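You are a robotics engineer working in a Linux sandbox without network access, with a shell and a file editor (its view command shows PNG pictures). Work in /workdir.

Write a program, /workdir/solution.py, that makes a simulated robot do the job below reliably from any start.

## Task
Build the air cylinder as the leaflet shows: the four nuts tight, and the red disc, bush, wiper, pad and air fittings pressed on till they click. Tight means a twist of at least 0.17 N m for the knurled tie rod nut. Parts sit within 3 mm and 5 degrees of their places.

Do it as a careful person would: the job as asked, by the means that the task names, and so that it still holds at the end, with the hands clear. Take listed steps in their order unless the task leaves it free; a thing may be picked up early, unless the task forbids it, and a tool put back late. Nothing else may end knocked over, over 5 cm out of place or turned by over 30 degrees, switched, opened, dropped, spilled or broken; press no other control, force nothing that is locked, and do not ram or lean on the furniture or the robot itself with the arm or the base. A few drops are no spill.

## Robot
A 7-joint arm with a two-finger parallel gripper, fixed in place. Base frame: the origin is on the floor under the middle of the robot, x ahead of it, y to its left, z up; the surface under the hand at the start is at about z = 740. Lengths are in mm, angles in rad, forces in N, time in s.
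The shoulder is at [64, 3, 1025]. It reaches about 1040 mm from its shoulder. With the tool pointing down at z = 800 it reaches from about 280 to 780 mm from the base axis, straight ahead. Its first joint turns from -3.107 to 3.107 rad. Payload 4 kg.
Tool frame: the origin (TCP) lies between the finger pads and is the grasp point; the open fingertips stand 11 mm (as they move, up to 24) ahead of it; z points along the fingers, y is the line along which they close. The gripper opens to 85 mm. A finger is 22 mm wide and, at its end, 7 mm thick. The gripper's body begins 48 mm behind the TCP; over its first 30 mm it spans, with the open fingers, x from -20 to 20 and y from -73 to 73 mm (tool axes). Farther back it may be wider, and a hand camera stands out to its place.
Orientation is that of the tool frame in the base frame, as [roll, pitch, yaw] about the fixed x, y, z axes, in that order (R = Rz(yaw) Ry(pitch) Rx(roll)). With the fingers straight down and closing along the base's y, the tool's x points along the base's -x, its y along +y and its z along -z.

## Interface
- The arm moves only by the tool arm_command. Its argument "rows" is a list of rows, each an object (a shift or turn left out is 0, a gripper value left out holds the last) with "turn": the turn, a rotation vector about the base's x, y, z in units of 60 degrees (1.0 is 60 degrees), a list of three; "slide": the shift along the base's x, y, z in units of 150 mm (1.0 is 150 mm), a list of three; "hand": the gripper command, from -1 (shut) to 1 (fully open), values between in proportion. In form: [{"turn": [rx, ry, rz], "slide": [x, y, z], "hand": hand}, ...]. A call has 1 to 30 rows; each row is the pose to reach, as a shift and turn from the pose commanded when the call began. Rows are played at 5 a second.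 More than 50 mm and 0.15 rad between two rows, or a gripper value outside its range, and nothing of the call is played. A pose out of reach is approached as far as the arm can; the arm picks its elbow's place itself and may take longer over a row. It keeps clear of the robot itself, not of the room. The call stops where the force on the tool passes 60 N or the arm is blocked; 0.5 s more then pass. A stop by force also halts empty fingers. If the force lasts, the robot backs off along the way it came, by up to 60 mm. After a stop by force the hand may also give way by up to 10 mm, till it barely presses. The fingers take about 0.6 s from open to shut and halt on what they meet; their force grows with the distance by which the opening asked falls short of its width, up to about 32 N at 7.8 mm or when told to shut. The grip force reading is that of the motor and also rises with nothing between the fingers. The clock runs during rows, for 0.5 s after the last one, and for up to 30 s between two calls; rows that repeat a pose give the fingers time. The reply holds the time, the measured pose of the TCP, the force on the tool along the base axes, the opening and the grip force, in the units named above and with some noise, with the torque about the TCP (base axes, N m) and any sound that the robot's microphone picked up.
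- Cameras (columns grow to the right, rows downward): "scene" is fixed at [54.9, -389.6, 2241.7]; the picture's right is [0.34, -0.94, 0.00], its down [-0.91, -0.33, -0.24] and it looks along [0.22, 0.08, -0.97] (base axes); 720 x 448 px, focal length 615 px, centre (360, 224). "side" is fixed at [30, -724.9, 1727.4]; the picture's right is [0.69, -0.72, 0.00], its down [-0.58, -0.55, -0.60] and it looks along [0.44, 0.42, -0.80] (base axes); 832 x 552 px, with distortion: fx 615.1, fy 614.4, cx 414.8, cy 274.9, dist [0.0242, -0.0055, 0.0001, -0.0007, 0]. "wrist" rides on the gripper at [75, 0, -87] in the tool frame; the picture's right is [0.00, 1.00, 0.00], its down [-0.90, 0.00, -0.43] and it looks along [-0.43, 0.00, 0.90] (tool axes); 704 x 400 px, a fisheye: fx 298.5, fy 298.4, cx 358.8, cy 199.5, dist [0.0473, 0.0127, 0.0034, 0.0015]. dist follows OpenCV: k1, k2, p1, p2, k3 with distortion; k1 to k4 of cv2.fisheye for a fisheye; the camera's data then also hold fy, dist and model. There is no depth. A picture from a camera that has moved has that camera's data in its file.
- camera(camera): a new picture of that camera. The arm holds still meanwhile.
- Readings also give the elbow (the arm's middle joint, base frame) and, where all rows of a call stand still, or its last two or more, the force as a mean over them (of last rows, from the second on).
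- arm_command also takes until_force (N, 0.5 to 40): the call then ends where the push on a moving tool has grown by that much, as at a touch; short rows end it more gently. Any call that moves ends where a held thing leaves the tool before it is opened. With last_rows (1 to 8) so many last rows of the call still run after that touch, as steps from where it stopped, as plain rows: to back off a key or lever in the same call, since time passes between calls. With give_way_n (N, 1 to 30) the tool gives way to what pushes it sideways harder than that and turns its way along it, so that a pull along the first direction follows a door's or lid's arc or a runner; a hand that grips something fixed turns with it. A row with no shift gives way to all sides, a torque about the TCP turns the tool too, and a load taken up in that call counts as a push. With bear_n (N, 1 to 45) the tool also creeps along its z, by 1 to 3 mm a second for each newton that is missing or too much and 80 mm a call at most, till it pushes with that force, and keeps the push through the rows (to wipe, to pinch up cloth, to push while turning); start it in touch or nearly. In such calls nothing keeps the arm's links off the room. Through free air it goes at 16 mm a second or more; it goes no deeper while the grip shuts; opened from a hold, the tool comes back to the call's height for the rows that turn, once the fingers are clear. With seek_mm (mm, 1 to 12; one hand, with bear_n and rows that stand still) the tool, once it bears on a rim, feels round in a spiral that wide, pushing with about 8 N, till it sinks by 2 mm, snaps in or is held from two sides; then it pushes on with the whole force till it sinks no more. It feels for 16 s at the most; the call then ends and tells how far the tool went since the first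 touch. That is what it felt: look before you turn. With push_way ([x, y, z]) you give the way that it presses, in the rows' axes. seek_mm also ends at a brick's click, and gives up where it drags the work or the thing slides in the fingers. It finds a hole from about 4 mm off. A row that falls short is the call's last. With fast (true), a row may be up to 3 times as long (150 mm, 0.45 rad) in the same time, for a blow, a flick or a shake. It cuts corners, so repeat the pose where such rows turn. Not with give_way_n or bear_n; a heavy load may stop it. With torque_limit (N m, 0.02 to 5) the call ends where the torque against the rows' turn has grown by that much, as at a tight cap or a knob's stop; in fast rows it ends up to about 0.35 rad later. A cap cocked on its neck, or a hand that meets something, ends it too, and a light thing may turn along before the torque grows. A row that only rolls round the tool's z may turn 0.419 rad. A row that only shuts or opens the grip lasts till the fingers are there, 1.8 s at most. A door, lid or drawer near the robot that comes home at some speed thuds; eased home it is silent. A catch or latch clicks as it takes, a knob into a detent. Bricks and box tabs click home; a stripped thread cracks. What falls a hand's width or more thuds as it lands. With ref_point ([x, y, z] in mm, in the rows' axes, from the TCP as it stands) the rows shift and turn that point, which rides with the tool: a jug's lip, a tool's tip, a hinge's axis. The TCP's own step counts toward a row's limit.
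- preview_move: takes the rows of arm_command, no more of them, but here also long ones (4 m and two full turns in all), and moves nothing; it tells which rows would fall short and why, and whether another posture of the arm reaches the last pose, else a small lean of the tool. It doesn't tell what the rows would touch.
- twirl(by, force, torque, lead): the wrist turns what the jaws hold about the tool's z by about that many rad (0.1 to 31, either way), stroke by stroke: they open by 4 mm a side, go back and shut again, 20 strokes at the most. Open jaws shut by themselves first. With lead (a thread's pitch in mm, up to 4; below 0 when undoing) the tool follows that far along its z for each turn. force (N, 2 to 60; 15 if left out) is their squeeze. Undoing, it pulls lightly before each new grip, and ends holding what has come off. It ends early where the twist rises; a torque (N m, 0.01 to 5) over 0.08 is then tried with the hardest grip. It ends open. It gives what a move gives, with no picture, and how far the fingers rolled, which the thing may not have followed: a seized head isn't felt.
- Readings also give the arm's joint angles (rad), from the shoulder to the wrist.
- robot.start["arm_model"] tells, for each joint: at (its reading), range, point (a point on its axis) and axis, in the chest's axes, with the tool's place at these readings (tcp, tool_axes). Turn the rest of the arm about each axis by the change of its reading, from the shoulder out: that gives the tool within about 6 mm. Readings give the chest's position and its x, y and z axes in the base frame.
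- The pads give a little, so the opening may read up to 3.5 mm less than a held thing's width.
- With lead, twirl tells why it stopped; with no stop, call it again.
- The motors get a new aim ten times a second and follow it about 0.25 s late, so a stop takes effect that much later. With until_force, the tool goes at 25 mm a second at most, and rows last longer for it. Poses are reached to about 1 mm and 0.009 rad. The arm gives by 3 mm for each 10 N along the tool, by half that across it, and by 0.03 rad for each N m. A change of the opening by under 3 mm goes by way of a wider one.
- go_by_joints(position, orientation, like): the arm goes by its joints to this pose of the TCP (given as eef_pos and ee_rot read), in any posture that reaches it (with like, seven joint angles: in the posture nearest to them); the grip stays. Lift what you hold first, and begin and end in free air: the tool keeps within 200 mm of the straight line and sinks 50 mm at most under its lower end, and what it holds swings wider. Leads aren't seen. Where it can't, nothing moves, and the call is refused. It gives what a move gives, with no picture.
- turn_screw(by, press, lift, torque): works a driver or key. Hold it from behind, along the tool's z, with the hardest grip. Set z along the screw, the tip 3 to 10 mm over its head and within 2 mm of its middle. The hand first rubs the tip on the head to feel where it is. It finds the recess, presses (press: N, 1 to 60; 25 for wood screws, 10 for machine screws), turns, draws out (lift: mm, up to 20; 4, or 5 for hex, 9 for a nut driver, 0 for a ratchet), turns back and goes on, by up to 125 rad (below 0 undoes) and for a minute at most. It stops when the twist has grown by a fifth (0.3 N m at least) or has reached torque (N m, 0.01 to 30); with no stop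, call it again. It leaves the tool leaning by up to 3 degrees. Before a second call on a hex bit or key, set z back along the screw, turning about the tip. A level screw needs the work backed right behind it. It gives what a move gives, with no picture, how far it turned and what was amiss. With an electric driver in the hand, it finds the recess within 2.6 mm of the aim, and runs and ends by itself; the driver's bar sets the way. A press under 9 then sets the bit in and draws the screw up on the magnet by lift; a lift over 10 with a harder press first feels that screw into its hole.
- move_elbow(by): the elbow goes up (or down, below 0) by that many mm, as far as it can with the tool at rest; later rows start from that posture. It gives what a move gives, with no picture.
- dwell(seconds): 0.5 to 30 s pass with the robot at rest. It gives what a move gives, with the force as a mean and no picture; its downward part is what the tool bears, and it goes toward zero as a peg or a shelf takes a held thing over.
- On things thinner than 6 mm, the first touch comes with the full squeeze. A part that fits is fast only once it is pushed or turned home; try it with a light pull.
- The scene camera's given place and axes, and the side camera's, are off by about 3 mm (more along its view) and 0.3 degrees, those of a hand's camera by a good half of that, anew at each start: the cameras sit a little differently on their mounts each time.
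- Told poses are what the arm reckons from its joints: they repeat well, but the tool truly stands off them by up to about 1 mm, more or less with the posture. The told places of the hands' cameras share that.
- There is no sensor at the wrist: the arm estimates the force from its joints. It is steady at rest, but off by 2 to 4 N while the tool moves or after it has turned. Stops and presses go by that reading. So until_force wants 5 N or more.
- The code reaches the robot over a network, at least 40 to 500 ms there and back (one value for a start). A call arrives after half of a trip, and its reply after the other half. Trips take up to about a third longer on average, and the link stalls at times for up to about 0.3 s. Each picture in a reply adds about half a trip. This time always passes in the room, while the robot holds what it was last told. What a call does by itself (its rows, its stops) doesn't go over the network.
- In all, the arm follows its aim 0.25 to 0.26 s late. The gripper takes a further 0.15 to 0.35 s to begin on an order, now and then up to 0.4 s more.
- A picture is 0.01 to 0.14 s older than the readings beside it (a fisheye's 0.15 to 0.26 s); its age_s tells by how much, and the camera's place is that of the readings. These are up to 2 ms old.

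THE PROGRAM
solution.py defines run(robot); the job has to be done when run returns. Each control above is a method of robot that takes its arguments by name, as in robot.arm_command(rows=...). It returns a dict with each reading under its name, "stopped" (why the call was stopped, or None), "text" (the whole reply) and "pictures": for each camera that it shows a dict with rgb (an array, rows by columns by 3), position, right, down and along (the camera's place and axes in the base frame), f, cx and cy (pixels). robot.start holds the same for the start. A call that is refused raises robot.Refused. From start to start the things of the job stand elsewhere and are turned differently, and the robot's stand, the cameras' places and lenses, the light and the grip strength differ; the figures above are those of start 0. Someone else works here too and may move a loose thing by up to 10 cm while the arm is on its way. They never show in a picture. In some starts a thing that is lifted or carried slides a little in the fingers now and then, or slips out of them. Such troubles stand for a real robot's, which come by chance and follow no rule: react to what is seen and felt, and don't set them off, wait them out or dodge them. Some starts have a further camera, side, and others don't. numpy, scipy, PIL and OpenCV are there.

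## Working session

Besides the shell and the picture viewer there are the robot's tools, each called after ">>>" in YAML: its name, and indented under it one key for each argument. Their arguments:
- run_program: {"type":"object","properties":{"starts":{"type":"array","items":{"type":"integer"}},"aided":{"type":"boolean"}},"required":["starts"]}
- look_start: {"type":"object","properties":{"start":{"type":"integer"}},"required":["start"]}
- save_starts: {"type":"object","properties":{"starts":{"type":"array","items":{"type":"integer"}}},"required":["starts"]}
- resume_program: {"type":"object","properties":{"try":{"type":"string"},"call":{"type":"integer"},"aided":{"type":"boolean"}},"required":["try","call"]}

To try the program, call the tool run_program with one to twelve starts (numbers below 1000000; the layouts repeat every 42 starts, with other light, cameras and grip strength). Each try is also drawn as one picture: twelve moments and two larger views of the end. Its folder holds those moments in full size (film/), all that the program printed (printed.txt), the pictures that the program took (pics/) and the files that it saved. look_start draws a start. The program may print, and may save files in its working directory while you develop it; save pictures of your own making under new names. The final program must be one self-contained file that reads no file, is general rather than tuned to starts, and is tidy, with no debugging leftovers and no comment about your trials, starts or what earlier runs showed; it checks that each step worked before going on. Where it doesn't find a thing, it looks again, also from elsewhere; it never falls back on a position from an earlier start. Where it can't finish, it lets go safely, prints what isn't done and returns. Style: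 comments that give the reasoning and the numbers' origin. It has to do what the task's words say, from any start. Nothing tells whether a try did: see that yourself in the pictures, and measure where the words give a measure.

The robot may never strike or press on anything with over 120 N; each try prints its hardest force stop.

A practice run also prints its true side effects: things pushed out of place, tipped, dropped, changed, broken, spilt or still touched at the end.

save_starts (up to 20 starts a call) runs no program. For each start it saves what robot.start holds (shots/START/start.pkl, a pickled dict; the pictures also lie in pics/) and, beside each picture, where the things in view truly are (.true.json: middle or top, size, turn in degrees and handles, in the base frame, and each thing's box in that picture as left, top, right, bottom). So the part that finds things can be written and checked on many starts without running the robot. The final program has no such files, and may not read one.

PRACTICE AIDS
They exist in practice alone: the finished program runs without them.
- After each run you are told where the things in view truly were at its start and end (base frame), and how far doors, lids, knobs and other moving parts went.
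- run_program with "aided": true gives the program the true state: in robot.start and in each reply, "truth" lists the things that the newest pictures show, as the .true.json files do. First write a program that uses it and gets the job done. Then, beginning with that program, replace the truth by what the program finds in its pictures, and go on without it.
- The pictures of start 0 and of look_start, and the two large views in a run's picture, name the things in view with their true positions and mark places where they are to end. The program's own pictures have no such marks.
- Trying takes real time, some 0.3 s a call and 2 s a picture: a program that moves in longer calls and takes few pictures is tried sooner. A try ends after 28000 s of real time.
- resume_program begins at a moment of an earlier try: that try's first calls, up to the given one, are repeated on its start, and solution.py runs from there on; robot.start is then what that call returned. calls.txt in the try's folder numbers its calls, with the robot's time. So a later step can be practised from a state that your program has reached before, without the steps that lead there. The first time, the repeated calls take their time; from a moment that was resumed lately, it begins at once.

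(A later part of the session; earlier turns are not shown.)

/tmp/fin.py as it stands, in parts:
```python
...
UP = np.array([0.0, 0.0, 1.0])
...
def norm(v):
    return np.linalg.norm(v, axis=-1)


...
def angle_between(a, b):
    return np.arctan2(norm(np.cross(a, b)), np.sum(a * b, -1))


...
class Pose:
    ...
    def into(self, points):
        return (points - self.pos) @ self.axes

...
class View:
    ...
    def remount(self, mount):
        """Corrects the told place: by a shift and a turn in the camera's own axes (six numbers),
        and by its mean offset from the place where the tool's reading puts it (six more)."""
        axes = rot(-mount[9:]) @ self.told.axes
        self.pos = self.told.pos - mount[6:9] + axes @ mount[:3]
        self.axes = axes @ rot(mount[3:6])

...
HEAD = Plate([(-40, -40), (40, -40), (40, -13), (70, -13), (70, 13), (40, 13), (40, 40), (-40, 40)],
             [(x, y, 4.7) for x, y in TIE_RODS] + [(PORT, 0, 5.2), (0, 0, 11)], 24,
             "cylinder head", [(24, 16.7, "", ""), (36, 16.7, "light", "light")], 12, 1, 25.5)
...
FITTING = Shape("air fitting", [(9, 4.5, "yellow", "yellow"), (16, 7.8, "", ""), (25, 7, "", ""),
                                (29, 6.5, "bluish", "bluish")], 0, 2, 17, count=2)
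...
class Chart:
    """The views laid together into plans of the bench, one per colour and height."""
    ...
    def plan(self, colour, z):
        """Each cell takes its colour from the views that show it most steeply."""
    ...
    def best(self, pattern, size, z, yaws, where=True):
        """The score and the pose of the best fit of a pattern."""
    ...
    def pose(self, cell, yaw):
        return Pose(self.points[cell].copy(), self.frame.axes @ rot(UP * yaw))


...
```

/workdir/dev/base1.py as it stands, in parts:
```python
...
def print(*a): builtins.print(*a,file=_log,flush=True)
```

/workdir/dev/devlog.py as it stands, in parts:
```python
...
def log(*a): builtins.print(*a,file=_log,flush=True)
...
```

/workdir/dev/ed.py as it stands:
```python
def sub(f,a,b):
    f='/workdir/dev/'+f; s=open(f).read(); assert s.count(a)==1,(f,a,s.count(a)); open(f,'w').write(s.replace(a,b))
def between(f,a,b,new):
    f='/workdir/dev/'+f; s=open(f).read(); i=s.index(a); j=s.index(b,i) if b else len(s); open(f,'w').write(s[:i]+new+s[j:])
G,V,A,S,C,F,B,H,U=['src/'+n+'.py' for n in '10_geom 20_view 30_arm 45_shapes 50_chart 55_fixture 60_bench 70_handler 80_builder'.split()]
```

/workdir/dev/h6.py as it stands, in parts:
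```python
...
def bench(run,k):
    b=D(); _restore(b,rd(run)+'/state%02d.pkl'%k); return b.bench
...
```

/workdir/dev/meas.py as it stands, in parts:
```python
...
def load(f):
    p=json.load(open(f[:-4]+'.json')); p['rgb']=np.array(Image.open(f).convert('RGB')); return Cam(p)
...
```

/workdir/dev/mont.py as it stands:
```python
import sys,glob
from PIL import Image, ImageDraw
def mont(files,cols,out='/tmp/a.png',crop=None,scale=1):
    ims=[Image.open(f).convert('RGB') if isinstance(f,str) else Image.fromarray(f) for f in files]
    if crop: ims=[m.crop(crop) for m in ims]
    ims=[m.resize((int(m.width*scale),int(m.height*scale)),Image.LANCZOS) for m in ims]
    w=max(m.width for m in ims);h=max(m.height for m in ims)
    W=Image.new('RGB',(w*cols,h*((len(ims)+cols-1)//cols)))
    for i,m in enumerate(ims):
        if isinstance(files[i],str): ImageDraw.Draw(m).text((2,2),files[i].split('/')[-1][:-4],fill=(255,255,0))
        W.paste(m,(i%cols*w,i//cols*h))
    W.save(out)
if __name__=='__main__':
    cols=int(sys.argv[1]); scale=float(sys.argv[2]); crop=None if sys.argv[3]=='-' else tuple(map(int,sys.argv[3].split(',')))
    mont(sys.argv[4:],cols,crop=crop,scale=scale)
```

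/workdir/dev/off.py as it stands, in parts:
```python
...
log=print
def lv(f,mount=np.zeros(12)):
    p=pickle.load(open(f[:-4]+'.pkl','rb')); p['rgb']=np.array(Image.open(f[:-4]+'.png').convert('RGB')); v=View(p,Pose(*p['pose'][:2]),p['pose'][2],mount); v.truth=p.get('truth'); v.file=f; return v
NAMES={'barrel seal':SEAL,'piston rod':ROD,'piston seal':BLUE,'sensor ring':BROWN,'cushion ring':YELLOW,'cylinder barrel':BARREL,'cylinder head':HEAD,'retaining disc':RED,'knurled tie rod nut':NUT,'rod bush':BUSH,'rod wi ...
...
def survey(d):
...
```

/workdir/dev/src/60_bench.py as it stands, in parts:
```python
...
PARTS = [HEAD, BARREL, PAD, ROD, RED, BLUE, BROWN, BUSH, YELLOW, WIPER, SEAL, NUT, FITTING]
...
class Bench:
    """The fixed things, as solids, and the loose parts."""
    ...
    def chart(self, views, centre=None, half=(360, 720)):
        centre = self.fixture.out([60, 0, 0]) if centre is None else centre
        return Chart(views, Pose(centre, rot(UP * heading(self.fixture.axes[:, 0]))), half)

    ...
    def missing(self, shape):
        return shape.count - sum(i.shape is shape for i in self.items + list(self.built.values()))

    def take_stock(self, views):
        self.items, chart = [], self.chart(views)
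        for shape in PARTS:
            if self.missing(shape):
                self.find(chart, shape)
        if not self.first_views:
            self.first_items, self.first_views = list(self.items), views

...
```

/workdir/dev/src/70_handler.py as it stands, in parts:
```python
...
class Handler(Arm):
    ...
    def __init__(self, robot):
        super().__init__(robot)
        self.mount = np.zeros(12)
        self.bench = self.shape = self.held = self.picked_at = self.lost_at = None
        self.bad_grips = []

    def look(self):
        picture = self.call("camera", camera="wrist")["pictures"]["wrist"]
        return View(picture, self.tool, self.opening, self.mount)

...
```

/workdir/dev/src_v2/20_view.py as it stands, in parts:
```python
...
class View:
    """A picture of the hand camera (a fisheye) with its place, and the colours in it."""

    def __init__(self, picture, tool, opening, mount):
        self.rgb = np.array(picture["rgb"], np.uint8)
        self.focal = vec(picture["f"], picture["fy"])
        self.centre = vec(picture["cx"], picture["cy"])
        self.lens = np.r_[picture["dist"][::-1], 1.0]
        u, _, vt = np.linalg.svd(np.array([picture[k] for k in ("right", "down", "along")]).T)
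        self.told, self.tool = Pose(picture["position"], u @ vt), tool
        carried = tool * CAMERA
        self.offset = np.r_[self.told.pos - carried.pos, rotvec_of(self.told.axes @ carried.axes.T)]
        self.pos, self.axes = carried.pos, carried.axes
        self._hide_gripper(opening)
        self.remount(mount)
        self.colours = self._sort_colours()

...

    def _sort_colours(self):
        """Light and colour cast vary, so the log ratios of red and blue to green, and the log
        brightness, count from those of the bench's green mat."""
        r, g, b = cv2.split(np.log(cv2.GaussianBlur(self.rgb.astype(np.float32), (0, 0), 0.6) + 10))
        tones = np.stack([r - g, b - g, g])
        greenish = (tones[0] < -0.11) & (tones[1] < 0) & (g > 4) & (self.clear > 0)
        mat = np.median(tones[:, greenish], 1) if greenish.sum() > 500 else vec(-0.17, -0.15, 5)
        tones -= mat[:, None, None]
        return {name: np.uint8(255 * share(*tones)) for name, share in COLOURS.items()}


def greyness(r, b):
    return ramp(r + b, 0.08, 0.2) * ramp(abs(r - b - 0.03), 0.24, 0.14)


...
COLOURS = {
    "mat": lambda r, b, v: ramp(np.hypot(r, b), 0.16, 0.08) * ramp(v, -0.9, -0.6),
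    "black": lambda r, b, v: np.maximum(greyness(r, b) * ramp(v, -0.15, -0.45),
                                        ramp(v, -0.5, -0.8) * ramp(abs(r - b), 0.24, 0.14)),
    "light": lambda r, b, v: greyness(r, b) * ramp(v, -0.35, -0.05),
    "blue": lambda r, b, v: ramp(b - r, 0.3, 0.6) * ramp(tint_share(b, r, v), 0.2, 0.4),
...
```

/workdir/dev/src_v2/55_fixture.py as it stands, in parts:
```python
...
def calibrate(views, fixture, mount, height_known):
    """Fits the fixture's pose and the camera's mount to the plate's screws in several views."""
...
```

```bash
cd /workdir/dev; cat > m1.py <<'EOF'
exec(open('/workdir/dev/off.py').read())
d=pickle.load(open('/workdir/runs/058_start94/state00.pkl','rb'))
print(d['mat'],d['fixture'][0],d['leaflet'][0])
V,T=survey('058_start94')
for v in V: v.remount(d['mount'])
b=Bench(Pose(*d['fixture']),V); c=b.chart(V)
p=c.plan('mat',4)
labels,_=ndimage.label(ndimage.binary_opening(p>0.7,iterations=4))
col=np.random.RandomState(1).randint(60,255,(labels.max()+1,3)); col[0]=0
im=np.vstack([np.dstack([p*255]*3)[::-1,::-1],col[labels][::-1,::-1]]).astype(np.uint8)
Image.fromarray(im).save('/tmp/a.png')
for f in sorted(glob.glob('/workdir/runs/*/state00.pkl')):
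    d=pickle.load(open(f,'rb'))
    if 'mat' in d: print(f.split('/')[-2][:3]+f.split('/')[-2][9:],*d['mat'][0][:2].round().astype(int),*d['mat'][1][:2].round().astype(int),end=' | ')
EOF
python m1.py
```

```text
(array([-248.73, -644.  ,    0.  ]), array([420.,  16.,   0.])) [ 509.66 -150.07  739.15] [ 689.99 -243.44  739.15]
0214 -250 -646 420 644 | 02411 -248 -642 420 646 | 02414 -250 -646 420 646 | 02422 -250 -646 420 646 | 02423 -252 -644 420 646 | 0300 -252 -644 420 648 | 0301 -250 -646 420 646 | 03010 -250 -642 420 646 | 03014 -250 -646 420 646 | 03023 -250 -644 420 646 | 0303 -250 -646 420 648 | 03031 -250 -646 420 644 | 0304 -250 -646 420 644 | 0380 -252 -644 420 648 | 03811 -248 -642 420 646 | 03814 -250 -646 420 646 | 0382 -252 -646 420 648 | 0383 -250 -646 420 648 | 03831 -250 -646 420 646 | 0384 -250 -646 420 644 | 0385 -248 -646 420 646 | 03912 -250 -644 420 646 | 03913 -250 -644 420 646 | 03917 -250 -644 420 646 | 03918 -250 -646 420 646 | 0394 -250 -646 420 646 | 0396 -250 -646 420 646 | 0397 -252 -644 420 646 | 0398 -250 -646 420 646 | 0399 -252 -646 420 646 | 04011 -248 -642 420 646 | 04015 -250 -644 420 646 | 04016 -250 -646 420 648 | 04019 -252 -644 420 648 | 04020 -250 -644 420 646 | 04021 -252 -646 420 648 | 04024 -250 -648 420 646 | 04025 -250 -646 420 646 | 04026 -250 -648 420 646 | 0408 -250 -646 420 646 | 0411 -250 -646 420 646 | 0412 -252 -646 420 648 | 04122 -250 -646 420 646 | 04127 -250 -646 420 646 | 04128 -250 -646 420 646 | 04129 -250 -646 420 646 | 04130 -250 -646 420 646 | 0415 -250 -646 420 644 | 0421 -250 -646 420 646 | 0422 -250 -646 420 648 | 04222 -250 -646 420 646 | 04227 -250 -644 420 644 | 04228 -250 -646 420 646 | 04229 -250 -646 420 646 | 04230 -250 -646 420 646 | 0425 -248 -646 420 646 | 0430 -252 -644 420 648 | 04311 -248 -642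 420 646 | 04314 -250 -646 420 646 | 04316 -250 -644 420 648 | 04323 -250 -644 420 646 | 04327 -250 -646 420 644 | 04328 -252 -646 420 646 | 04329 -250 -644 420 646 | 04330 -250 -646 420 646 | 0434 -250 -646 420 646 | 04414 -250 -646 420 646 | 04416 -250 -646 420 648 | 04423 -250 -644 420 646 | 04443 -250 -644 420 646 | 04445 -250 -648 420 648 | 04452 -250 -644 420 648 | 04453 -250 -646 420 646 | 04460 -248 -646 420 646 | 04464 -250 -646 420 646 | 05323 -250 -646 420 646 | 05342 -250 -646 420 648 | 05344 -252 -644 420 646 | 05346 -250 -646 420 646 | 05348 -250 -646 420 646 | 05351 -252 -644 420 646 | 05359 -250 -646 420 646 | 05361 -250 -644 420 646 | 05365 -250 -644 420 646 | 05373 -250 -644 420 646 | 056124 -250 -644 420 646 | 05637 -250 -646 420 646 | 05640 -250 -642 420 646 | 05682 -250 -644 420 646 | 05894 -249 -644 420 16 | 
```

View /tmp/a.png

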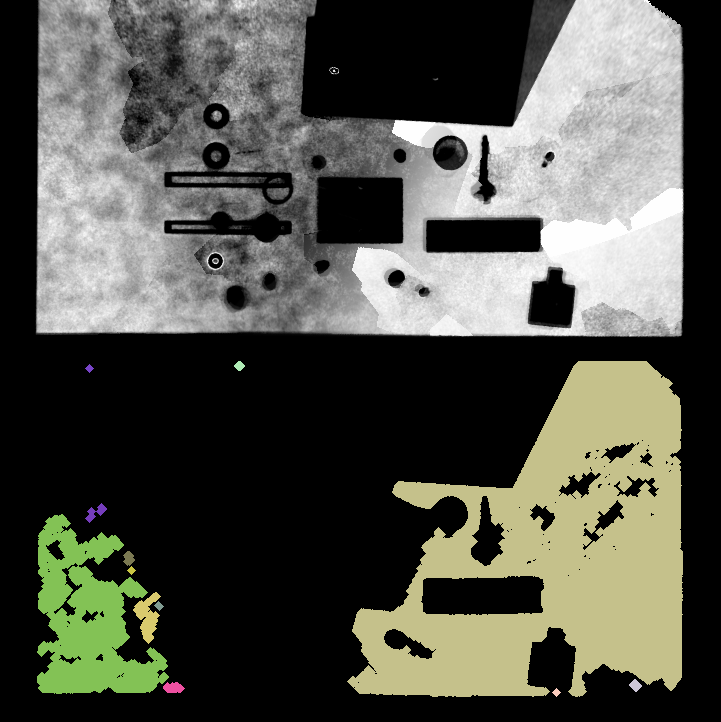

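```bash
cd /workdir/dev; cat > m2.py <<'EOF'
import glob,numpy as np,cv2,json
from PIL import Image
from scipy import ndimage
np.set_printoptions(precision=2,suppress=True,linewidth=200)
seen={}
for d in sorted(glob.glob('/workdir/runs/0*_start*')):
    fs=sorted(glob.glob(d+'/pics/*_wrist.png'),key=lambda f:int(f.split('/')[-1].split('_')[0]))
    if len(fs)>14 and int(fs[5].split('/')[-1].split('_')[0])<20: seen[int(d.split('start')[1])]=fs[1:14]
def tones(f):
    rgb=np.array(Image.open(f).convert('RGB'))
    r,g,b=cv2.split(np.log(cv2.GaussianBlur(rgb.astype(np.float32),(0,0),0.6)+10))
    return np.stack([r-g,b-g,g])
if __name__=='__main__':
  rows=[]
  for n,fs in sorted(seen.items()):
    M=[];E=[]
    for f in fs[4:9]:
        t=tones(f)[:,:330,100:600]
        gr=(t[0]<-0.11)&(t[1]<0)&(t[2]>4); old=np.median(t[:,gr],1) if gr.sum()>500 else np.array([-.17,-.15,5])
        ok=(t[0]+t[1]<-0.12)&(t[2]>4)&(t[0]<0.03)
        H,x,y=np.histogram2d(t[0][ok],t[1][ok],np.arange(-.5,.2,.01)); H=ndimage.gaussian_filter(H,1.5); i,j=np.unravel_index(H.argmax(),H.shape)
        m=np.array([x[i],y[j]])+.005; near=np.hypot(t[0]-m[0],t[1]-m[1])<.05
        M.append([*m,np.median(t[2][near]),near.mean(),*(old[:2]-m)])
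    rows.append([n,*max(M,key=lambda m:m[3])])
  for r in sorted(rows,key=lambda r:r[1]): print('%d: %.2f %.2f v%.1f e%.2f %.2f'%(r[0],r[1],r[2],r[3],r[5],r[6]),end=' | ')
EOF
python m2.py; python mont.py 4 0.5 - $(ls /workdir/runs/058_start94/p0*.png | head -13) /workdir/runs/058_start94/pics/000_wrist.png
```

```text
15: -0.24 -0.08 v5.0 e-0.00 -0.00 | 8: -0.23 -0.11 v4.9 e-0.00 0.00 | 9: -0.22 -0.11 v5.1 e-0.00 0.00 | 19: -0.22 -0.10 v4.9 e0.00 0.00 | 31: -0.22 -0.12 v4.8 e0.00 0.00 | 52: -0.22 -0.11 v5.2 e-0.00 -0.00 | 56: -0.22 -0.11 v5.1 e0.00 0.01 | 16: -0.21 -0.08 v5.2 e0.00 -0.00 | 65: -0.21 -0.15 v5.1 e-0.00 -0.00 | 4: -0.20 -0.09 v5.0 e-0.00 -0.00 | 7: -0.20 -0.13 v5.1 e-0.00 0.00 | 26: -0.20 -0.14 v5.0 e0.00 0.00 | 46: -0.20 -0.12 v5.0 e0.00 -0.00 | 20: -0.19 -0.10 v4.8 e0.00 -0.00 | 64: -0.19 -0.13 v5.0 e0.00 0.00 | 18: -0.18 -0.15 v5.2 e0.00 0.00 | 28: -0.18 -0.12 v4.9 e0.00 0.00 | 41: -0.18 -0.15 v4.8 e0.00 -0.00 | 43: -0.18 -0.16 v4.8 e0.00 -0.00 | 87: -0.18 -0.15 v4.9 e0.00 -0.00 | 92: -0.18 -0.10 v4.9 e-0.00 -0.00 | 100: -0.18 -0.11 v5.2 e-0.00 -0.00 | 102: -0.18 -0.15 v5.1 e-0.00 -0.00 | 17: -0.17 -0.13 v5.0 e-0.00 0.00 | 22: -0.17 -0.06 v4.9 e0.00 0.01 | 25: -0.17 -0.09 v5.2 e0.01 0.00 | 35: -0.17 -0.17 v5.2 e0.00 0.00 | 44: -0.17 -0.21 v4.9 e-0.00 -0.00 | 6: -0.16 -0.15 v5.1 e-0.00 -0.00 | 21: -0.16 -0.14 v5.1 e-0.00 -0.00 | 24: -0.16 -0.14 v5.0 e0.00 0.00 | 30: -0.16 -0.17 v5.4 e-0.00 -0.00 | 37: -0.16 -0.20 v4.9 e-0.00 0.00 | 48: -0.16 -0.16 v4.8 e0.00 -0.00 | 55: -0.16 -0.18 v4.8 e0.00 -0.00 | 59: -0.16 -0.14 v5.3 e-0.00 -0.00 | 61: -0.16 -0.12 v5.0 e0.00 -0.00 | 73: -0.16 -0.17 v4.9 e-0.00 -0.00 | 85: -0.16 -0.12 v4.8 e0.00 0.00 | 0: -0.15 -0.14 v5.0 e0.00 -0.00 | 1: -0.15 -0.16 v4.8 e-0.00 -0.00 | 5: -0.15 -0.16 v5.0 e-0.00 0.00 | 13: -0.15 -0.17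 v4.8 e0.00 0.00 | 23: -0.15 -0.14 v5.0 e-0.00 -0.00 | 27: -0.15 -0.19 v4.8 e0.00 -0.00 | 29: -0.15 -0.13 v4.9 e0.00 -0.00 | 32: -0.15 -0.16 v5.0 e-0.00 -0.01 | 39: -0.15 -0.11 v5.2 e0.00 -0.00 | 40: -0.15 -0.15 v4.9 e0.00 0.00 | 91: -0.15 -0.15 v4.9 e-0.00 0.00 | 99: -0.15 -0.15 v5.2 e-0.00 0.00 | 2: -0.14 -0.13 v4.9 e-0.00 -0.01 | 10: -0.14 -0.15 v5.2 e-0.00 0.00 | 14: -0.14 -0.19 v4.9 e-0.00 0.00 | 36: -0.14 -0.17 v5.0 e0.00 0.00 | 42: -0.14 -0.14 v5.2 e-0.00 0.00 | 51: -0.14 -0.17 v5.0 e0.00 0.00 | 12: -0.13 -0.17 v5.1 e-0.00 0.00 | 34: -0.13 -0.22 v4.7 e0.00 0.01 | 38: -0.13 -0.14 v5.2 e0.00 -0.00 | 45: -0.13 -0.14 v5.3 e-0.00 0.00 | 89: -0.13 -0.16 v5.0 e0.00 0.01 | 3: -0.11 -0.16 v5.1 e-0.00 -0.01 | 54: -0.11 -0.16 v4.9 e-0.01 -0.01 | 60: -0.10 -0.18 v5.0 e-0.01 -0.01 | 82: -0.10 -0.19 v5.1 e-0.01 -0.00 | 124: -0.10 -0.13 v5.1 e-0.01 -0.01 | 94: -0.08 -0.19 v5.0 e-0.17 -0.13 | 95: -0.03 -0.12 v5.0 e-0.20 -0.00 | 33: 0.01 -0.14 v5.3 e-0.19 0.01 | 11: 0.03 -0.15 v5.0 e-0.20 -0.00 | 53: 0.03 -0.15 v5.1 e-0.18 0.02 | 
```

View /tmp/a.png

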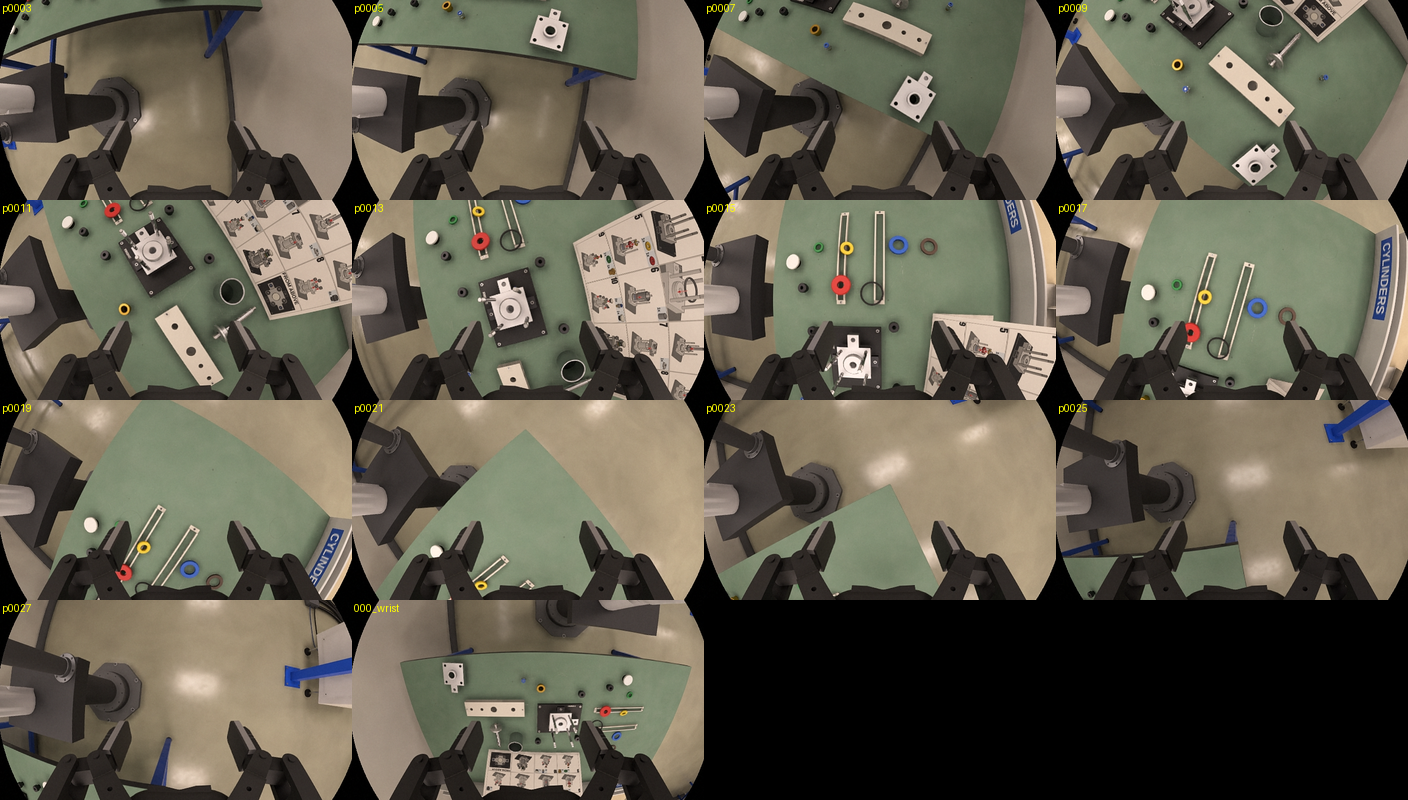

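```bash
cd /workdir/dev; cp -r src src_v3; cat > m3.py <<'EOF'
from m2 import *
def near(t,m):
    k=(np.hypot(t[0]-m[0],t[1]-m[1])<0.08)&(t[2]>4)
    return (np.median(t[:,k],1) if k.sum()>500 else m),k.mean()
def start(f):
    t=tones(f); lit=t[:,t[2]>4]; g=lit[0]+0.5*lit[1]
    m=np.median(lit[:,g<np.percentile(g,15)],1)
    return near(t,m)
out=[]
for n,fs in sorted(seen.items()):
    m,share=start(fs[0].rsplit('/',1)[0]+'/000_wrist.png')
    D=[];O=[]
    allf=sorted(glob.glob(fs[0].rsplit('/',1)[0]+'/*_wrist.png'))
    for f in allf[::max(1,len(allf)//14)]:
        t=tones(f); new,s=near(t,m)
        gr=(t[0]<-0.11)&(t[1]<0)&(t[2]>4); old=np.median(t[:,gr],1) if gr.sum()>500 else np.array([-.17,-.15,5])
        if s>.05: D.append(new-m); O.append(new-old)
    out.append((n,*m,share,*abs(np.array(D)).max(0)[:2],*abs(np.array(O)).max(0)))
out=np.array(out)
print('min',out.min(0)); print('max',out.max(0)); print('med',np.median(out,0))
for k in (4,5,7,9): print(out[np.argsort(out[:,k]*(1 if k==4 else -1))[:4]])
EOF
python m3.py
```

```text
min [ 0.   -0.24 -0.22  4.75  0.24  0.    0.    0.    0.    0.  ]
max [124.    -0.09  -0.06   5.35   0.53   0.02   0.02   0.11   0.09   0.18]
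med [35.5  -0.16 -0.15  5.01  0.37  0.01  0.01  0.    0.    0.  ]
[[13.   -0.15 -0.17  4.91  0.24  0.    0.01  0.    0.    0.  ]
 [30.   -0.16 -0.18  5.2   0.26  0.01  0.02  0.    0.    0.  ]
 [48.   -0.16 -0.16  4.98  0.26  0.01  0.01  0.    0.    0.  ]
 [38.   -0.13 -0.15  5.11  0.28  0.01  0.01  0.    0.    0.01]]
[[ 9.   -0.21 -0.11  5.3   0.33  0.02  0.02  0.    0.    0.  ]
 [16.   -0.21 -0.09  5.31  0.49  0.02  0.01  0.    0.    0.  ]
 [ 4.   -0.2  -0.09  5.35  0.33  0.02  0.01  0.    0.    0.  ]
 [32.   -0.15 -0.16  5.08  0.4   0.02  0.02  0.    0.    0.  ]]
[[ 94.    -0.09  -0.2    4.87   0.29   0.01   0.01   0.11   0.09   0.18]
 [124.    -0.11  -0.14   5.04   0.46   0.01   0.01   0.02   0.01   0.07]
 [ 60.    -0.11  -0.19   4.95   0.46   0.     0.01   0.01   0.01   0.02]
 [ 82.    -0.11  -0.2    4.95   0.42   0.01   0.02   0.01   0.01   0.06]]
[[ 94.    -0.09  -0.2    4.87   0.29   0.01   0.01   0.11   0.09   0.18]
 [124.    -0.11  -0.14   5.04   0.46   0.01   0.01   0.02   0.01   0.07]
 [ 82.    -0.11  -0.2    4.95   0.42   0.01   0.02   0.01   0.01   0.06]
 [ 60.    -0.11  -0.19   4.95   0.46   0.     0.01   0.01   0.01   0.02]]
```

```bash
cd /workdir/dev; python - <<'EOF'
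from ed import *
sub(V,'''    def __init__(self, picture, tool, opening, mount):''','''    def __init__(self, picture, tool, opening, mount, mat):''')
sub(V,'''        self.colours = self._sort_colours()''','''        self.colours = self._sort_colours(mat)''')
s=open('src/20_view.py').read()
a=s.index('    def _sort_colours(self):'); b=s.index('def greyness')
s=s[:a]+'''    def _sort_colours(self, mat):
        """Light and colour cast vary, so tones count from that of the bench's mat."""
        tones = tones_of(self.rgb)
        tones -= tone_near(tones[:, self.clear > 0], mat)[:, None, None]
        return {name: np.uint8(255 * share(*tones)) for name, share in COLOURS.items()}


def tones_of(rgb):
    """Per pixel, the log ratios of red and of blue to green, and the log brightness."""
    r, g, b = cv2.split(np.log(cv2.GaussianBlur(np.array(rgb, np.float32), (0, 0), 0.6) + 10))
    return np.stack([r - g, b - g, g])


def tone_near(tones, guess):
    """The median tone of the lit pixels that have about the guess's tint, if there are enough."""
    near = (np.hypot(tones[0] - guess[0], tones[1] - guess[1]) < 0.08) & (tones[2] > 4)
    return np.median(tones[:, near], 1) if near.sum() > 500 else guess


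def mat_tone(picture):
    """The mat's tone in a picture of the whole bench. Whatever the cast, it is the greenest large
    thing; it differs from the floor mostly in red."""
    tones = tones_of(picture["rgb"])
    lit = tones[:, tones[2] > 4]
    greenness = -lit[0] - 0.5 * lit[1]
    return tone_near(lit, np.median(lit[:, greenness > np.percentile(greenness, 85)], 1))


'''+s[b:]
open('src/20_view.py','w').write(s)
sub(H,'''        self.mount = np.zeros(12)
''','''        self.mount, self.mat_tone = np.zeros(12), mat_tone(robot.start["pictures"]["wrist"])
''')
sub(H,'''View(picture, self.tool, self.opening, self.mount)''','''View(picture, self.tool, self.opening, self.mount, self.mat_tone)''')
s=open('off.py').read()
s=s.replace("def lv(f,mount=np.zeros(12)):\n","ALTER=[lambda im:im]\ndef rgb_of(f): return ALTER[0](np.array(Image.open(f).convert('RGB')))\ndef tone0(f):\n    g=os.path.dirname(f)+'/pics/000_wrist.png'\n    if not os.path.exists(g): g=sorted(glob.glob('/workdir/runs/*_'+os.path.dirname(f).split('_')[1]+'/pics/000_wrist.png'))[-1]\n    return mat_tone({'rgb':rgb_of(g)})\ndef lv(f,mount=np.zeros(12)):\n")
s=s.replace("p['rgb']=np.array(Image.open(f[:-4]+'.png').convert('RGB')); v=View(p,Pose(*p['pose'][:2]),p['pose'][2],mount)","p['rgb']=rgb_of(f[:-4]+'.png'); v=View(p,Pose(*p['pose'][:2]),p['pose'][2],mount,tone0(f))")
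open('off.py','w').write(s)
EOF
grep -n "View(" src/*.py; cat src/55_fixture.py; cat > m4.py <<'EOF'
# whole get_bearings perception offline, with altered pictures
exec(open('/workdir/dev/off.py').read())
log=lambda *a:None
def alter(gr=0,gb=0,gv=0,blur=0,noise=0,sat=1):
    def f(im):
        x=im.astype(np.float32)
        if blur: x=cv2.GaussianBlur(x,(0,0),blur)
        x=x.mean(2,keepdims=True)*(1-sat)+sat*x
        x=x*np.exp([gr+gv,gv,gb+gv])+np.random.RandomState(0).randn(*x.shape)*noise
        return np.clip(x,0,255).astype(np.uint8)
    return f
def test(run,**k):
    ALTER[0]=alter(**k); d=pickle.load(open('/workdir/runs/%s/state00.pkl'%run,'rb'))
    V,T=survey(run); m=np.r_[np.zeros(6),np.mean([v.offset for v in V],0)]
    s,F=Chart(V,Pose([400,0,740]),(450,800)).best(fixture_pattern,130,16,np.arange(-1.5,1.51,0.1))
    close=[lv(f,m) for f in sorted(glob.glob('/workdir/runs/%s/p0*.png'%run))[13:18]]
    F2,m2,screws=calibrate(close,F,m,False)
    for v in V: v.remount(d['mount'])
    b=Bench(Pose(*d['fixture']),V); b.take_stock(V); out=[]
    for it in b.items:
        c=it.middle+(it.pose.axes[:,0]*15 if it.shape is HEAD else 0)
        t=min([t for t in T if NAMES.get(t['name']) is it.shape],key=lambda t:norm(t['centre']-c)); e=c-t['centre']; tl=np.degrees(angle_between(it.pose.axis,UP))
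        if (norm(e)>6 or abs(tl-t['tilt'])>8 or it.score<0.45) and not (it.shape is FITTING and norm(e)>30 and it.score>.6): out.append('%s e=%.0f tilt %.0f/%d s=%.2f'%(it.shape.name,norm(e),tl,t['tilt'],it.score))
    low=max(min(norm(x.pose.pos-y[0][0]) for y in d['low']) for x in b.low)
    print(run,k,'fix %.2f screws %d d=%.1f low %.0f leaf %.0f'%(s,screws,norm((F2.pos-d['fixture'][0])[:2]),low,norm(b.leaflet.pos-d['leaflet'][0])),'mat',*np.r_[b.mat[0][:2],b.mat[1][:2]].round().astype(int),len(b.items),[s.name for s in PARTS if b.missing(s)] or '','; '.join(out),flush=True)
if __name__=='__main__':
    for k in eval(sys.argv[2]): test(sys.argv[1],**k)
EOF
export OMP_NUM_THREADS=1 OPENBLAS_NUM_THREADS=1
(python m4.py 058_start94 "[{},dict(gr=.06,gb=-.04),dict(gv=-.3),dict(blur=.7,noise=3)]" &
python m4.py 040_start15 "[{},dict(gr=-.05,gb=.05),dict(gv=.3),dict(blur=.7,noise=3)]" &
python m4.py 043_start30 "[{},dict(gr=-.08,gb=-.06),dict(gv=.12),dict(sat=.8)]" &
python m4.py 053_start48 "[{},dict(gr=.08,gb=.08),dict(gv=-.2),dict(sat=1.2)]" & wait) 2>&1 | sort
```

```text
src/70_handler.py:32:        return View(picture, self.tool, self.opening, self.mount, self.mat_tone)
# ---------------------------------------------------------------------------------------------
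# The fixture, and the hand camera's true place
# ---------------------------------------------------------------------------------------------

# The fixture's frame has its origin on the bench under the cylinder's axis and y toward the base's
# port. Its measures, like those of the parts, were triangulated from close pictures.
SCREWS = vec(*[(x, y, 12.6) for x in (56, -56) for y in (76, -76)])


def find_screw(view, near, reach):
    """Pixel of the bright ring of a screw head (8 mm, with a 3.4 mm socket), or None."""
    res = 0.25
    span = np.arange(-reach - 7, reach + 7.01, res)
    grid = near + np.stack([*np.meshgrid(span, span), np.zeros((len(span),) * 2)], -1)
    r = np.hypot(*np.mgrid[-28:29, -28:29]) * res
    ring = cv2.GaussianBlur(((r > 1.7) & (r < 4)).astype(np.float32), (0, 0), 3)
    match = cv2.matchTemplate(sample(view.rgb, view.project(grid)).mean(2), ring,
                              cv2.TM_CCOEFF_NORMED)
    _, best, _, (col, row) = cv2.minMaxLoc(match)
    labels, _ = ndimage.label(match > best - 0.05)
    row, col = ndimage.center_of_mass((match - best + 0.05) * (labels == labels[row, col]))
    uv = view.project(near + vec(col * res - reach, row * res - reach, 0))
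    return uv if best > 0.82 and view.sees(uv) > 0.5 else None


def calibrate(views, fixture, mount, height_known):
    """Fits the fixture's pose and the camera's mount to the plate's screws in several views."""
    x = np.r_[fixture.pos, rotvec_of(fixture.axes), mount[:6]]
    start = np.r_[fixture.pos, 0, 0, x[5], np.zeros(6)]
    # Spreads of what is known beforehand; the mount's are those of the robot's description.
    spread = vec(20, 20, 0.02 if height_known else 2, 0.002, 0.002, 1, 3, 3, 3, *[0.004] * 3)
    for reach in (10, 3):
        found = []
        for view in views:
            view.remount(np.r_[x[6:], mount[6:]])
            for screw in SCREWS:
                uv = find_screw(view, Pose(x[:3], rot(x[3:6])).out(screw), reach)
                if uv is not None:
                    found.append((view, screw, uv))

        def misses(x):
            for view in views:
                view.remount(np.r_[x[6:], mount[6:]])
            pose = Pose(x[:3], rot(x[3:6]))
            pixels = [(view.project(pose.out(screw)) - uv) / 0.25 for view, screw, uv in found]
            return np.concatenate(pixels + [(x - start) / spread])

        fit = least_squares(misses, x, loss="soft_l1", x_scale=np.minimum(spread, 1))
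        x = fit.x
    good = int((norm(fit.fun[:-12].reshape(-1, 2)) < 3).sum())
    log('calib', x[:3], x[3:6]*1000, x[6:9], x[9:]*1000, good, len(found), fit.fun[:-12].std()/4)  # DEV
    return Pose(x[:3], rot(x[3:6])), np.r_[x[6:], mount[6:]], good


040_start15 {'blur': 0.7, 'noise': 3} fix 0.77 screws 19 d=0.0 low 0 leaf 0 mat -250 -644 420 646 17  
040_start15 {'gr': -0.05, 'gb': 0.05} fix 0.78 screws 19 d=0.0 low 0 leaf 0 mat -250 -644 420 646 17  
040_start15 {'gv': 0.3} fix 0.78 screws 19 d=0.0 low 0 leaf 0 mat -250 -644 420 646 17  
040_start15 {} fix 0.78 screws 19 d=0.0 low 0 leaf 0 mat -250 -644 420 646 17  
043_start30 {'gr': -0.08, 'gb': -0.06} fix 0.78 screws 18 d=0.0 low 0 leaf 0 mat -250 -646 420 646 17  
043_start30 {'gv': 0.12} fix 0.79 screws 18 d=0.0 low 0 leaf 0 mat -250 -646 420 646 17  
043_start30 {'sat': 0.8} fix 0.78 screws 18 d=0.0 low 0 leaf 2 mat -250 -646 420 646 17  
043_start30 {} fix 0.78 screws 18 d=0.0 low 0 leaf 0 mat -250 -646 420 646 17  
053_start48 {'gr': 0.08, 'gb': 0.08} fix 0.79 screws 19 d=0.0 low 0 leaf 0 mat -250 -646 420 646 17  barrel seal e=5 tilt 0/9 s=0.77
053_start48 {'gv': -0.2} fix 0.79 screws 19 d=0.0 low 0 leaf 0 mat -250 -646 420 646 17  barrel seal e=5 tilt 0/9 s=0.76
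053_start48 {'sat': 1.2} fix 0.79 screws 19 d=0.0 low 0 leaf 2 mat -250 -646 420 646 17  barrel seal e=5 tilt 0/9 s=0.76
053_start48 {} fix 0.79 screws 19 d=0.0 low 0 leaf 0 mat -250 -646 420 646 17  barrel seal e=5 tilt 0/9 s=0.77
058_start94 {'blur': 0.7, 'noise': 3} fix 0.79 screws 16 d=0.0 low 96 leaf 2 mat -252 -644 420 648 17  
058_start94 {'gr': 0.06, 'gb': -0.04} fix 0.79 screws 16 d=0.0 low 96 leaf 2 mat -252 -644 420 648 17  
058_start94 {'gv': -0.3} fix 0.79 screws 16 d=0.0 low 96 leaf 2 mat -252 -644 420 648 17  
058_start94 {} fix 0.79 screws 16 d=0.0 low 96 leaf 2 mat -252 -644 420 648 17  
```

```bash
cd /workdir/dev; export OMP_NUM_THREADS=1 OPENBLAS_NUM_THREADS=1; python - <<'EOF'
exec(open('/workdir/dev/off.py').read())
d=pickle.load(open('/workdir/runs/058_start94/state00.pkl','rb'))
V,T=survey('058_start94')
for v in V: v.remount(d['mount'])
F=Pose(*d['fixture']); b=Bench(F,V)
print('new',[F.into(x.pose.pos)[:2] for x in b.low[:3]]); print('old',[F.into(y[0][0])[:2] for y in d['low'][:3]])
R=[]
for f in sorted(glob.glob('/workdir/runs/0[3-5]*/state00.pkl')):
    d=pickle.load(open(f,'rb')); F=Pose(*d['fixture']); p=[F.into(y[0][0])[:2] for y in d['low'][:3]]
    R.append((f.split('/')[-2],np.r_[sorted(p[:2],key=lambda q:q[0])[0],sorted(p[:2],key=lambda q:q[0])[1],p[2]]))
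M=np.median([r for _,r in R],0); print(M,len(R))
for n,r in R:
    if abs(r-M).max()>8: print(n,r)
EOF
cat k1.py; cat src/30_arm.py
```

```text
new [array([-34., 262.]), array([ 62., 266.]), array([ -50., -244.])]
old [array([-34., 262.]), array([ 410., -186.]), array([ -50., -244.])]
[ -36.  264.   60.  264.  -50. -244.] 85
058_start94 [ -34.  262.  410. -186.  -50. -244.]
# check_hold regression against truth
from d1 import *
import off
out=[]
off.log=lambda *a:out.append(' '.join(map(str,a)))
class K(Handler):
    def __init__(s): pass
    def look(s): return s.v
    def put_down(s): pass
N={s.name:s for s in PARTS}
def cases(runs,only):
    for d in sum([sorted(glob.glob('/workdir/runs/%s*'%r)) for r in runs],[]):
        if not os.path.exists(d+'/log.txt'): continue
        for l in open(d+'/log.txt').read().split('\n'):
            if l.endswith(' pic'): n=int(l.split()[0][1:])
            if l.startswith('  hold') and (('NOTE' in l)==only): yield d[14:],n,l
only=sys.argv[1]=='n'; cnt=0
for run,n,l in cases(sys.argv[2:],only):
    p=pickle.load(open('/workdir/runs/%s/p%04d.pkl'%(run,n),'rb')); k=K(); k.v=PV(run,n); k.tool=k.v.tool; k.shape=N[p['held'][0]]; k.held=h0=Pose(*p['held'][1:]); cnt+=1
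    try: k.check_hold(); ok=''
    except Setback: ok='ASKEW'
    mid=lambda h:(k.tool*h).out([15*(k.shape is HEAD),0,k.shape.height/2])
    t=min([t for t in p['truth'] if NAMES.get(t['name']) is k.shape] or [dict(centre=[0,0,0],tilt=0)],key=lambda t:norm(t['centre']-mid(h0)))
    e=lambda h:((mid(h)-t['centre'])@k.tool.axes).round(1) if norm(mid(h0)-t['centre'])<40 else ((mid(h)-mid(h0))@k.tool.axes).round(1).tolist()
    if only or 'NOTE' in out[-1] or ok: print(run[:3],run[9:],k.shape.name.split()[-1],'err0',e(h0),'err',e(k.held),'tilt %.0f/%d'%(np.degrees(angle_between((k.tool*k.held).axis,UP)),t['tilt']),re.findall(r's=([-\d.]+)',out[-1]),ok)
print(cnt)
# ---------------------------------------------------------------------------------------------
# The arm
# ---------------------------------------------------------------------------------------------

class Setback(Exception):
    """A step did not go as meant; the caller may put things right and try again."""


class Defeat(Exception):
    """The job can't be finished."""


class Arm:
    """Moves by poses. `tool` is the measured pose. Rows count from the commanded one, which the
    robot doesn't tell; it is kept here as `aim`, and learnt anew after every stop."""

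    def __init__(self, robot):
        self.robot = robot
        self.opening_asked = 85.0
        self.snaps = self.pops = 0  # how often a part was heard to click home, and to spring off
        self._take(robot.start)
        self._forget_aim()
        model = robot.start["arm_model"]
        points = np.array(model["point"]) + robot.start["chest position"]
        self.shoulder = at_height(points[0], points[1][2])
        self.upper = norm(points[3] - points[1])
        self.fore = norm(points[5] - points[3])
        self.hand = norm(np.array(model["tcp"]) - model["point"][5])
        self.limits = np.array(model["range"])

    def _take(self, reply):
        self.tool = Pose(reply["eef_pos"], Rotation.from_euler("xyz", reply["ee_rot"]).as_matrix())
        self.elbow, self.joints = np.array(reply["elbow"], float), reply["joint angles"]
        self.opening = reply["opening"]
        self.stopped = reply["stopped"] or ""

    def _forget_aim(self):
        self.aim, self.agreed = self.tool, 0

    def _learn_aim(self):
        """Free moves end up to 0.6 mm off at random, so their running mean is the aim's error."""
        self.agreed = 1 if norm(self.tool.pos - self.aim.pos) > 1.6 else min(self.agreed + 1, 6)
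        self.aim = self.aim.toward(self.tool, 1 / self.agreed)

    def call(self, control, **arguments):
        try:
            reply = getattr(self.robot, control)(**arguments)
        except self.robot.Refused as refusal:
            raise Setback(f"the robot refused a move: {refusal}")
        if control != "camera":
            self._take(reply)
        heard = reply.get("heard") or ""
        self.snaps += heard.count("snap")
        self.pops += heard.count("pop")
        return reply

    def wrist(self, pose):
        return pose.out(-UP * self.hand)

    def links(self, pose):
        """Points along the middle of the arm's outer part. The arm places its elbow itself, so
        that is taken as anywhere from straight up to nearly level on either side."""
        wrist = self.wrist(pose)
        way, span = unit(wrist - self.shoulder), norm(wrist - self.shoulder)
        along = min(self.upper, (span ** 2 + self.upper ** 2 - self.fore ** 2) / (2 * span))
        up = unit(UP - way * way[2]) * np.sqrt(self.upper ** 2 - along ** 2)
        swings = [rot(way * a) @ up for a in np.linspace(-1.3, 1.3, 9)]
        elbows = self.shoulder + along * way + swings
        return np.r_[np.linspace((self.shoulder + elbows) / 2, elbows, 4),
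                     np.linspace(elbows, wrist, 6)]

    def usual_joints(self, pose):
        """Joint angles with the elbow straight up."""
        wrist = self.wrist(pose) - self.shoulder
        a, b, d = self.upper, self.fore, norm(wrist)
        bend = np.arccos(np.clip((d * d - a * a - b * b) / (2 * a * b), -1, 1))
        lift = angle_between(wrist, UP) - np.arctan2(b * np.sin(bend), a + b * np.cos(bend))
        forearm = rot(UP * heading(wrist)) @ rot([0, lift + bend, 0])
        m = forearm.T @ pose.axes @ np.diag([-1, -1, 1])
        return vec(heading(wrist), lift, 0, bend, -np.arctan2(m[1, 2], m[0, 2]),
                   np.arccos(np.clip(m[2, 2], -1, 1)), -np.arctan2(m[2, 1], -m[2, 0]))

    def posture(self, pose, margin=0.12):
        """The usual joint angles, or None where the pose is out of reach. So is one with the
        wrist nearly straight, because it may then bend over to its wrong side."""
        joints = self.usual_joints(pose)
        near = norm(self.wrist(pose) - self.shoulder) < self.upper + self.fore - 80 * margin
        inside = (joints > self.limits[:, 0] + margin) & (joints < self.limits[:, 1] - margin)
        return joints if near and inside.all() and joints[5] > 0.3 else None

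    def eased(self, way):
        """A leaning hand that swings through the outward direction takes the wrist through
        straight. Where that threatens, the hand leans less in the middle of its way."""
        steps = np.arange(len(way))
        middle = np.minimum(np.minimum(steps, steps[::-1]) / 4, 1)
        for share in (0, 0.35, 0.7, 1):
            poses = [pose.turned(swing(pose.axis, -UP) * share * part, pose.pos)
                     for pose, part in zip(way, middle)]
            roll, bend = np.array([self.usual_joints(pose)[4:6] for pose in poses]).T
            if np.maximum(bend * np.cos(roll), abs(bend * np.sin(roll))).min() > 0.35:
                break
        return poses

    def bearing(self, pos):
        return heading(pos - self.shoulder)

    def radius(self, pos):
        return norm((pos - self.shoulder)[..., :2])

    def polar(self, bearing, radius, z):
        return at_height(self.shoulder + radius * level(bearing), z)

    def play(self, poses, opening=None, **options):
        """Sends poses as rows, 30 to a call. False if a call was stopped or fell short."""
        if opening is not None:
            self.opening_asked = float(np.clip(opening, 0, 85))
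        for first in range(0, len(poses), 30):
            batch = poses[first:first + 30]
            rows = [{"slide": ((pose.pos - self.aim.pos) / 150).tolist(),
                     "turn": (self.aim.turn_to(pose) / (np.pi / 3)).tolist(),
                     "hand": self.opening_asked / 42.5 - 1} for pose in batch]
            reply = self.call("arm_command", rows=rows, **options)
            self.aim = batch[-1]
            if self.stopped or "out of reach" in reply["text"]:
                self._forget_aim()
                return False
        return True

    def line(self, end, step=45.0, start=None):
        """Poses along a straight line; a row may be 50 mm and 0.15 rad long at most."""
        start = start or self.aim
        count = int(max(norm(end.pos - start.pos) / step, norm(start.turn_to(end)) / 0.14)) + 1
        return [start.toward(end, (k + 1) / count) for k in range(count)]

    def coordinates(self, pose):
        """Bearing, radius, height, yaw and lean. The yaw lies within half a turn of the outward
        direction, as the last joint's range does, so no way between two crosses its end."""
        yaw, lean = yaw_and_lean(pose.axes)
        outward = self.bearing(self.wrist(pose))
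        return vec(self.bearing(pose.pos), self.radius(pose.pos), pose.pos[2],
                   wrap(yaw - outward) + outward, *lean)

    def turning(self, pose):
        """How far the wrist must roll to get to a pose."""
        return abs(self.coordinates(pose)[3] - self.coordinates(self.aim)[3])

    def arc(self, end, start=None):
        """Poses round the robot's axis."""
        a, b = self.coordinates(start or self.aim), self.coordinates(end)
        d = b - a
        length = norm(vec(d[0] * max(a[1], b[1]), d[1], d[2]))
        count = int(max(length / 42, (abs(d[3]) + norm(d[4:])) / 0.135)) + 1
        return [Pose(self.polar(*c[:3]), hand_axes(c[3], c[4:]))
                for c in np.linspace(a, b, count + 1)[1:]]

    def follow(self, poses, opening=None):
        """Plays a way through free air and rests at its end, so that a picture may follow."""
        if not self.play(poses + poses[-1:], opening):
            raise Setback(f"the arm did not get through ({self.stopped or 'out of reach'})")
        self._learn_aim()

    def move(self, pose, step=45.0, opening=None):
        self.follow(self.line(pose, step), opening)

    def settle(self, pose):
        """The arm ignores errors under 0.6 mm. So a pose is taken anew, a little higher or
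        lower each time, until it is hit closely enough sideways."""
        for attempt in range(6):
            if norm((pose.pos - self.tool.pos)[:2]) < 0.35 + 0.03 * attempt:
                break
            self.move(pose.shifted(UP * (2.0, 0.0, 1.5, -0.5)[attempt % 4]))

    def set_opening(self, opening):
        self.play([self.aim] * 2, opening)

    def touch(self, pose, force=6, step=5.0):
        """Moves slowly toward a pose; True if it met something on the way. The force reading is
        off by up to 4 N in motion, so 6 N is the lightest sure touch."""
        met = not self.play(self.line(pose, step), until_force=force)
        if "left the tool" in self.stopped:
            raise Setback("the part slipped out of the fingers")
        return met

    def feel_for_hole(self, axes):
        """Dabs a part that has met a rim down on spots round about; True once it sinks or is
        caught. Rims are chamfered, so the search starts afresh round each spot that is deeper.
        Aimed 3 mm too deep, the arm pushes with 5 N. Sliding would wrench the rod sideways, and
        some 7 N at its end spring the bush."""
        best, misses = Pose(self.tool.pos, axes), 0
        for count in range(60):
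            misses += 1
            spot = best.shifted(0.6 * misses ** 0.5 * level(2.4 * count))  # a sunflower's pattern
            lifted = Pose(at_height(self.tool.pos, spot.pos[2] + 2.5), axes)
            free = self.play([lifted] + [spot.shifted(UP * z) for z in (2.5, 1, -3, -3)])
            deeper = best.pos[2] - self.tool.pos[2]
            if deeper > 1.8 or not free or norm((self.tool.pos - spot.pos)[:2]) > 2:
                return True
            if deeper > 0.25:
                best, misses = Pose(self.tool.pos, axes), 0
        return False

    def straighten(self, pose):
        """Goes to a pose by the joints, so that the arm ends in its usual posture. False where
        the robot finds no way; the work can go on all the same, with less reach."""
        try:
            self.call("go_by_joints", position=pose.pos.tolist(),
                      orientation=Rotation.from_matrix(pose.axes).as_euler("xyz").tolist(),
                      like=self.usual_joints(pose).tolist())
        except Setback:
            log('NOTE straighten refused')  # DEV
            return False
        self._forget_aim()
        return True

    def twirl(self, **arguments):
        self.call("twirl", **arguments)
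        self._forget_aim()
        self.opening_asked = self.opening
```

```bash
cd /workdir/dev; ./fin && cp ../solution.py final_v4.py
```

```text
2261 lines 114926 bytes
```

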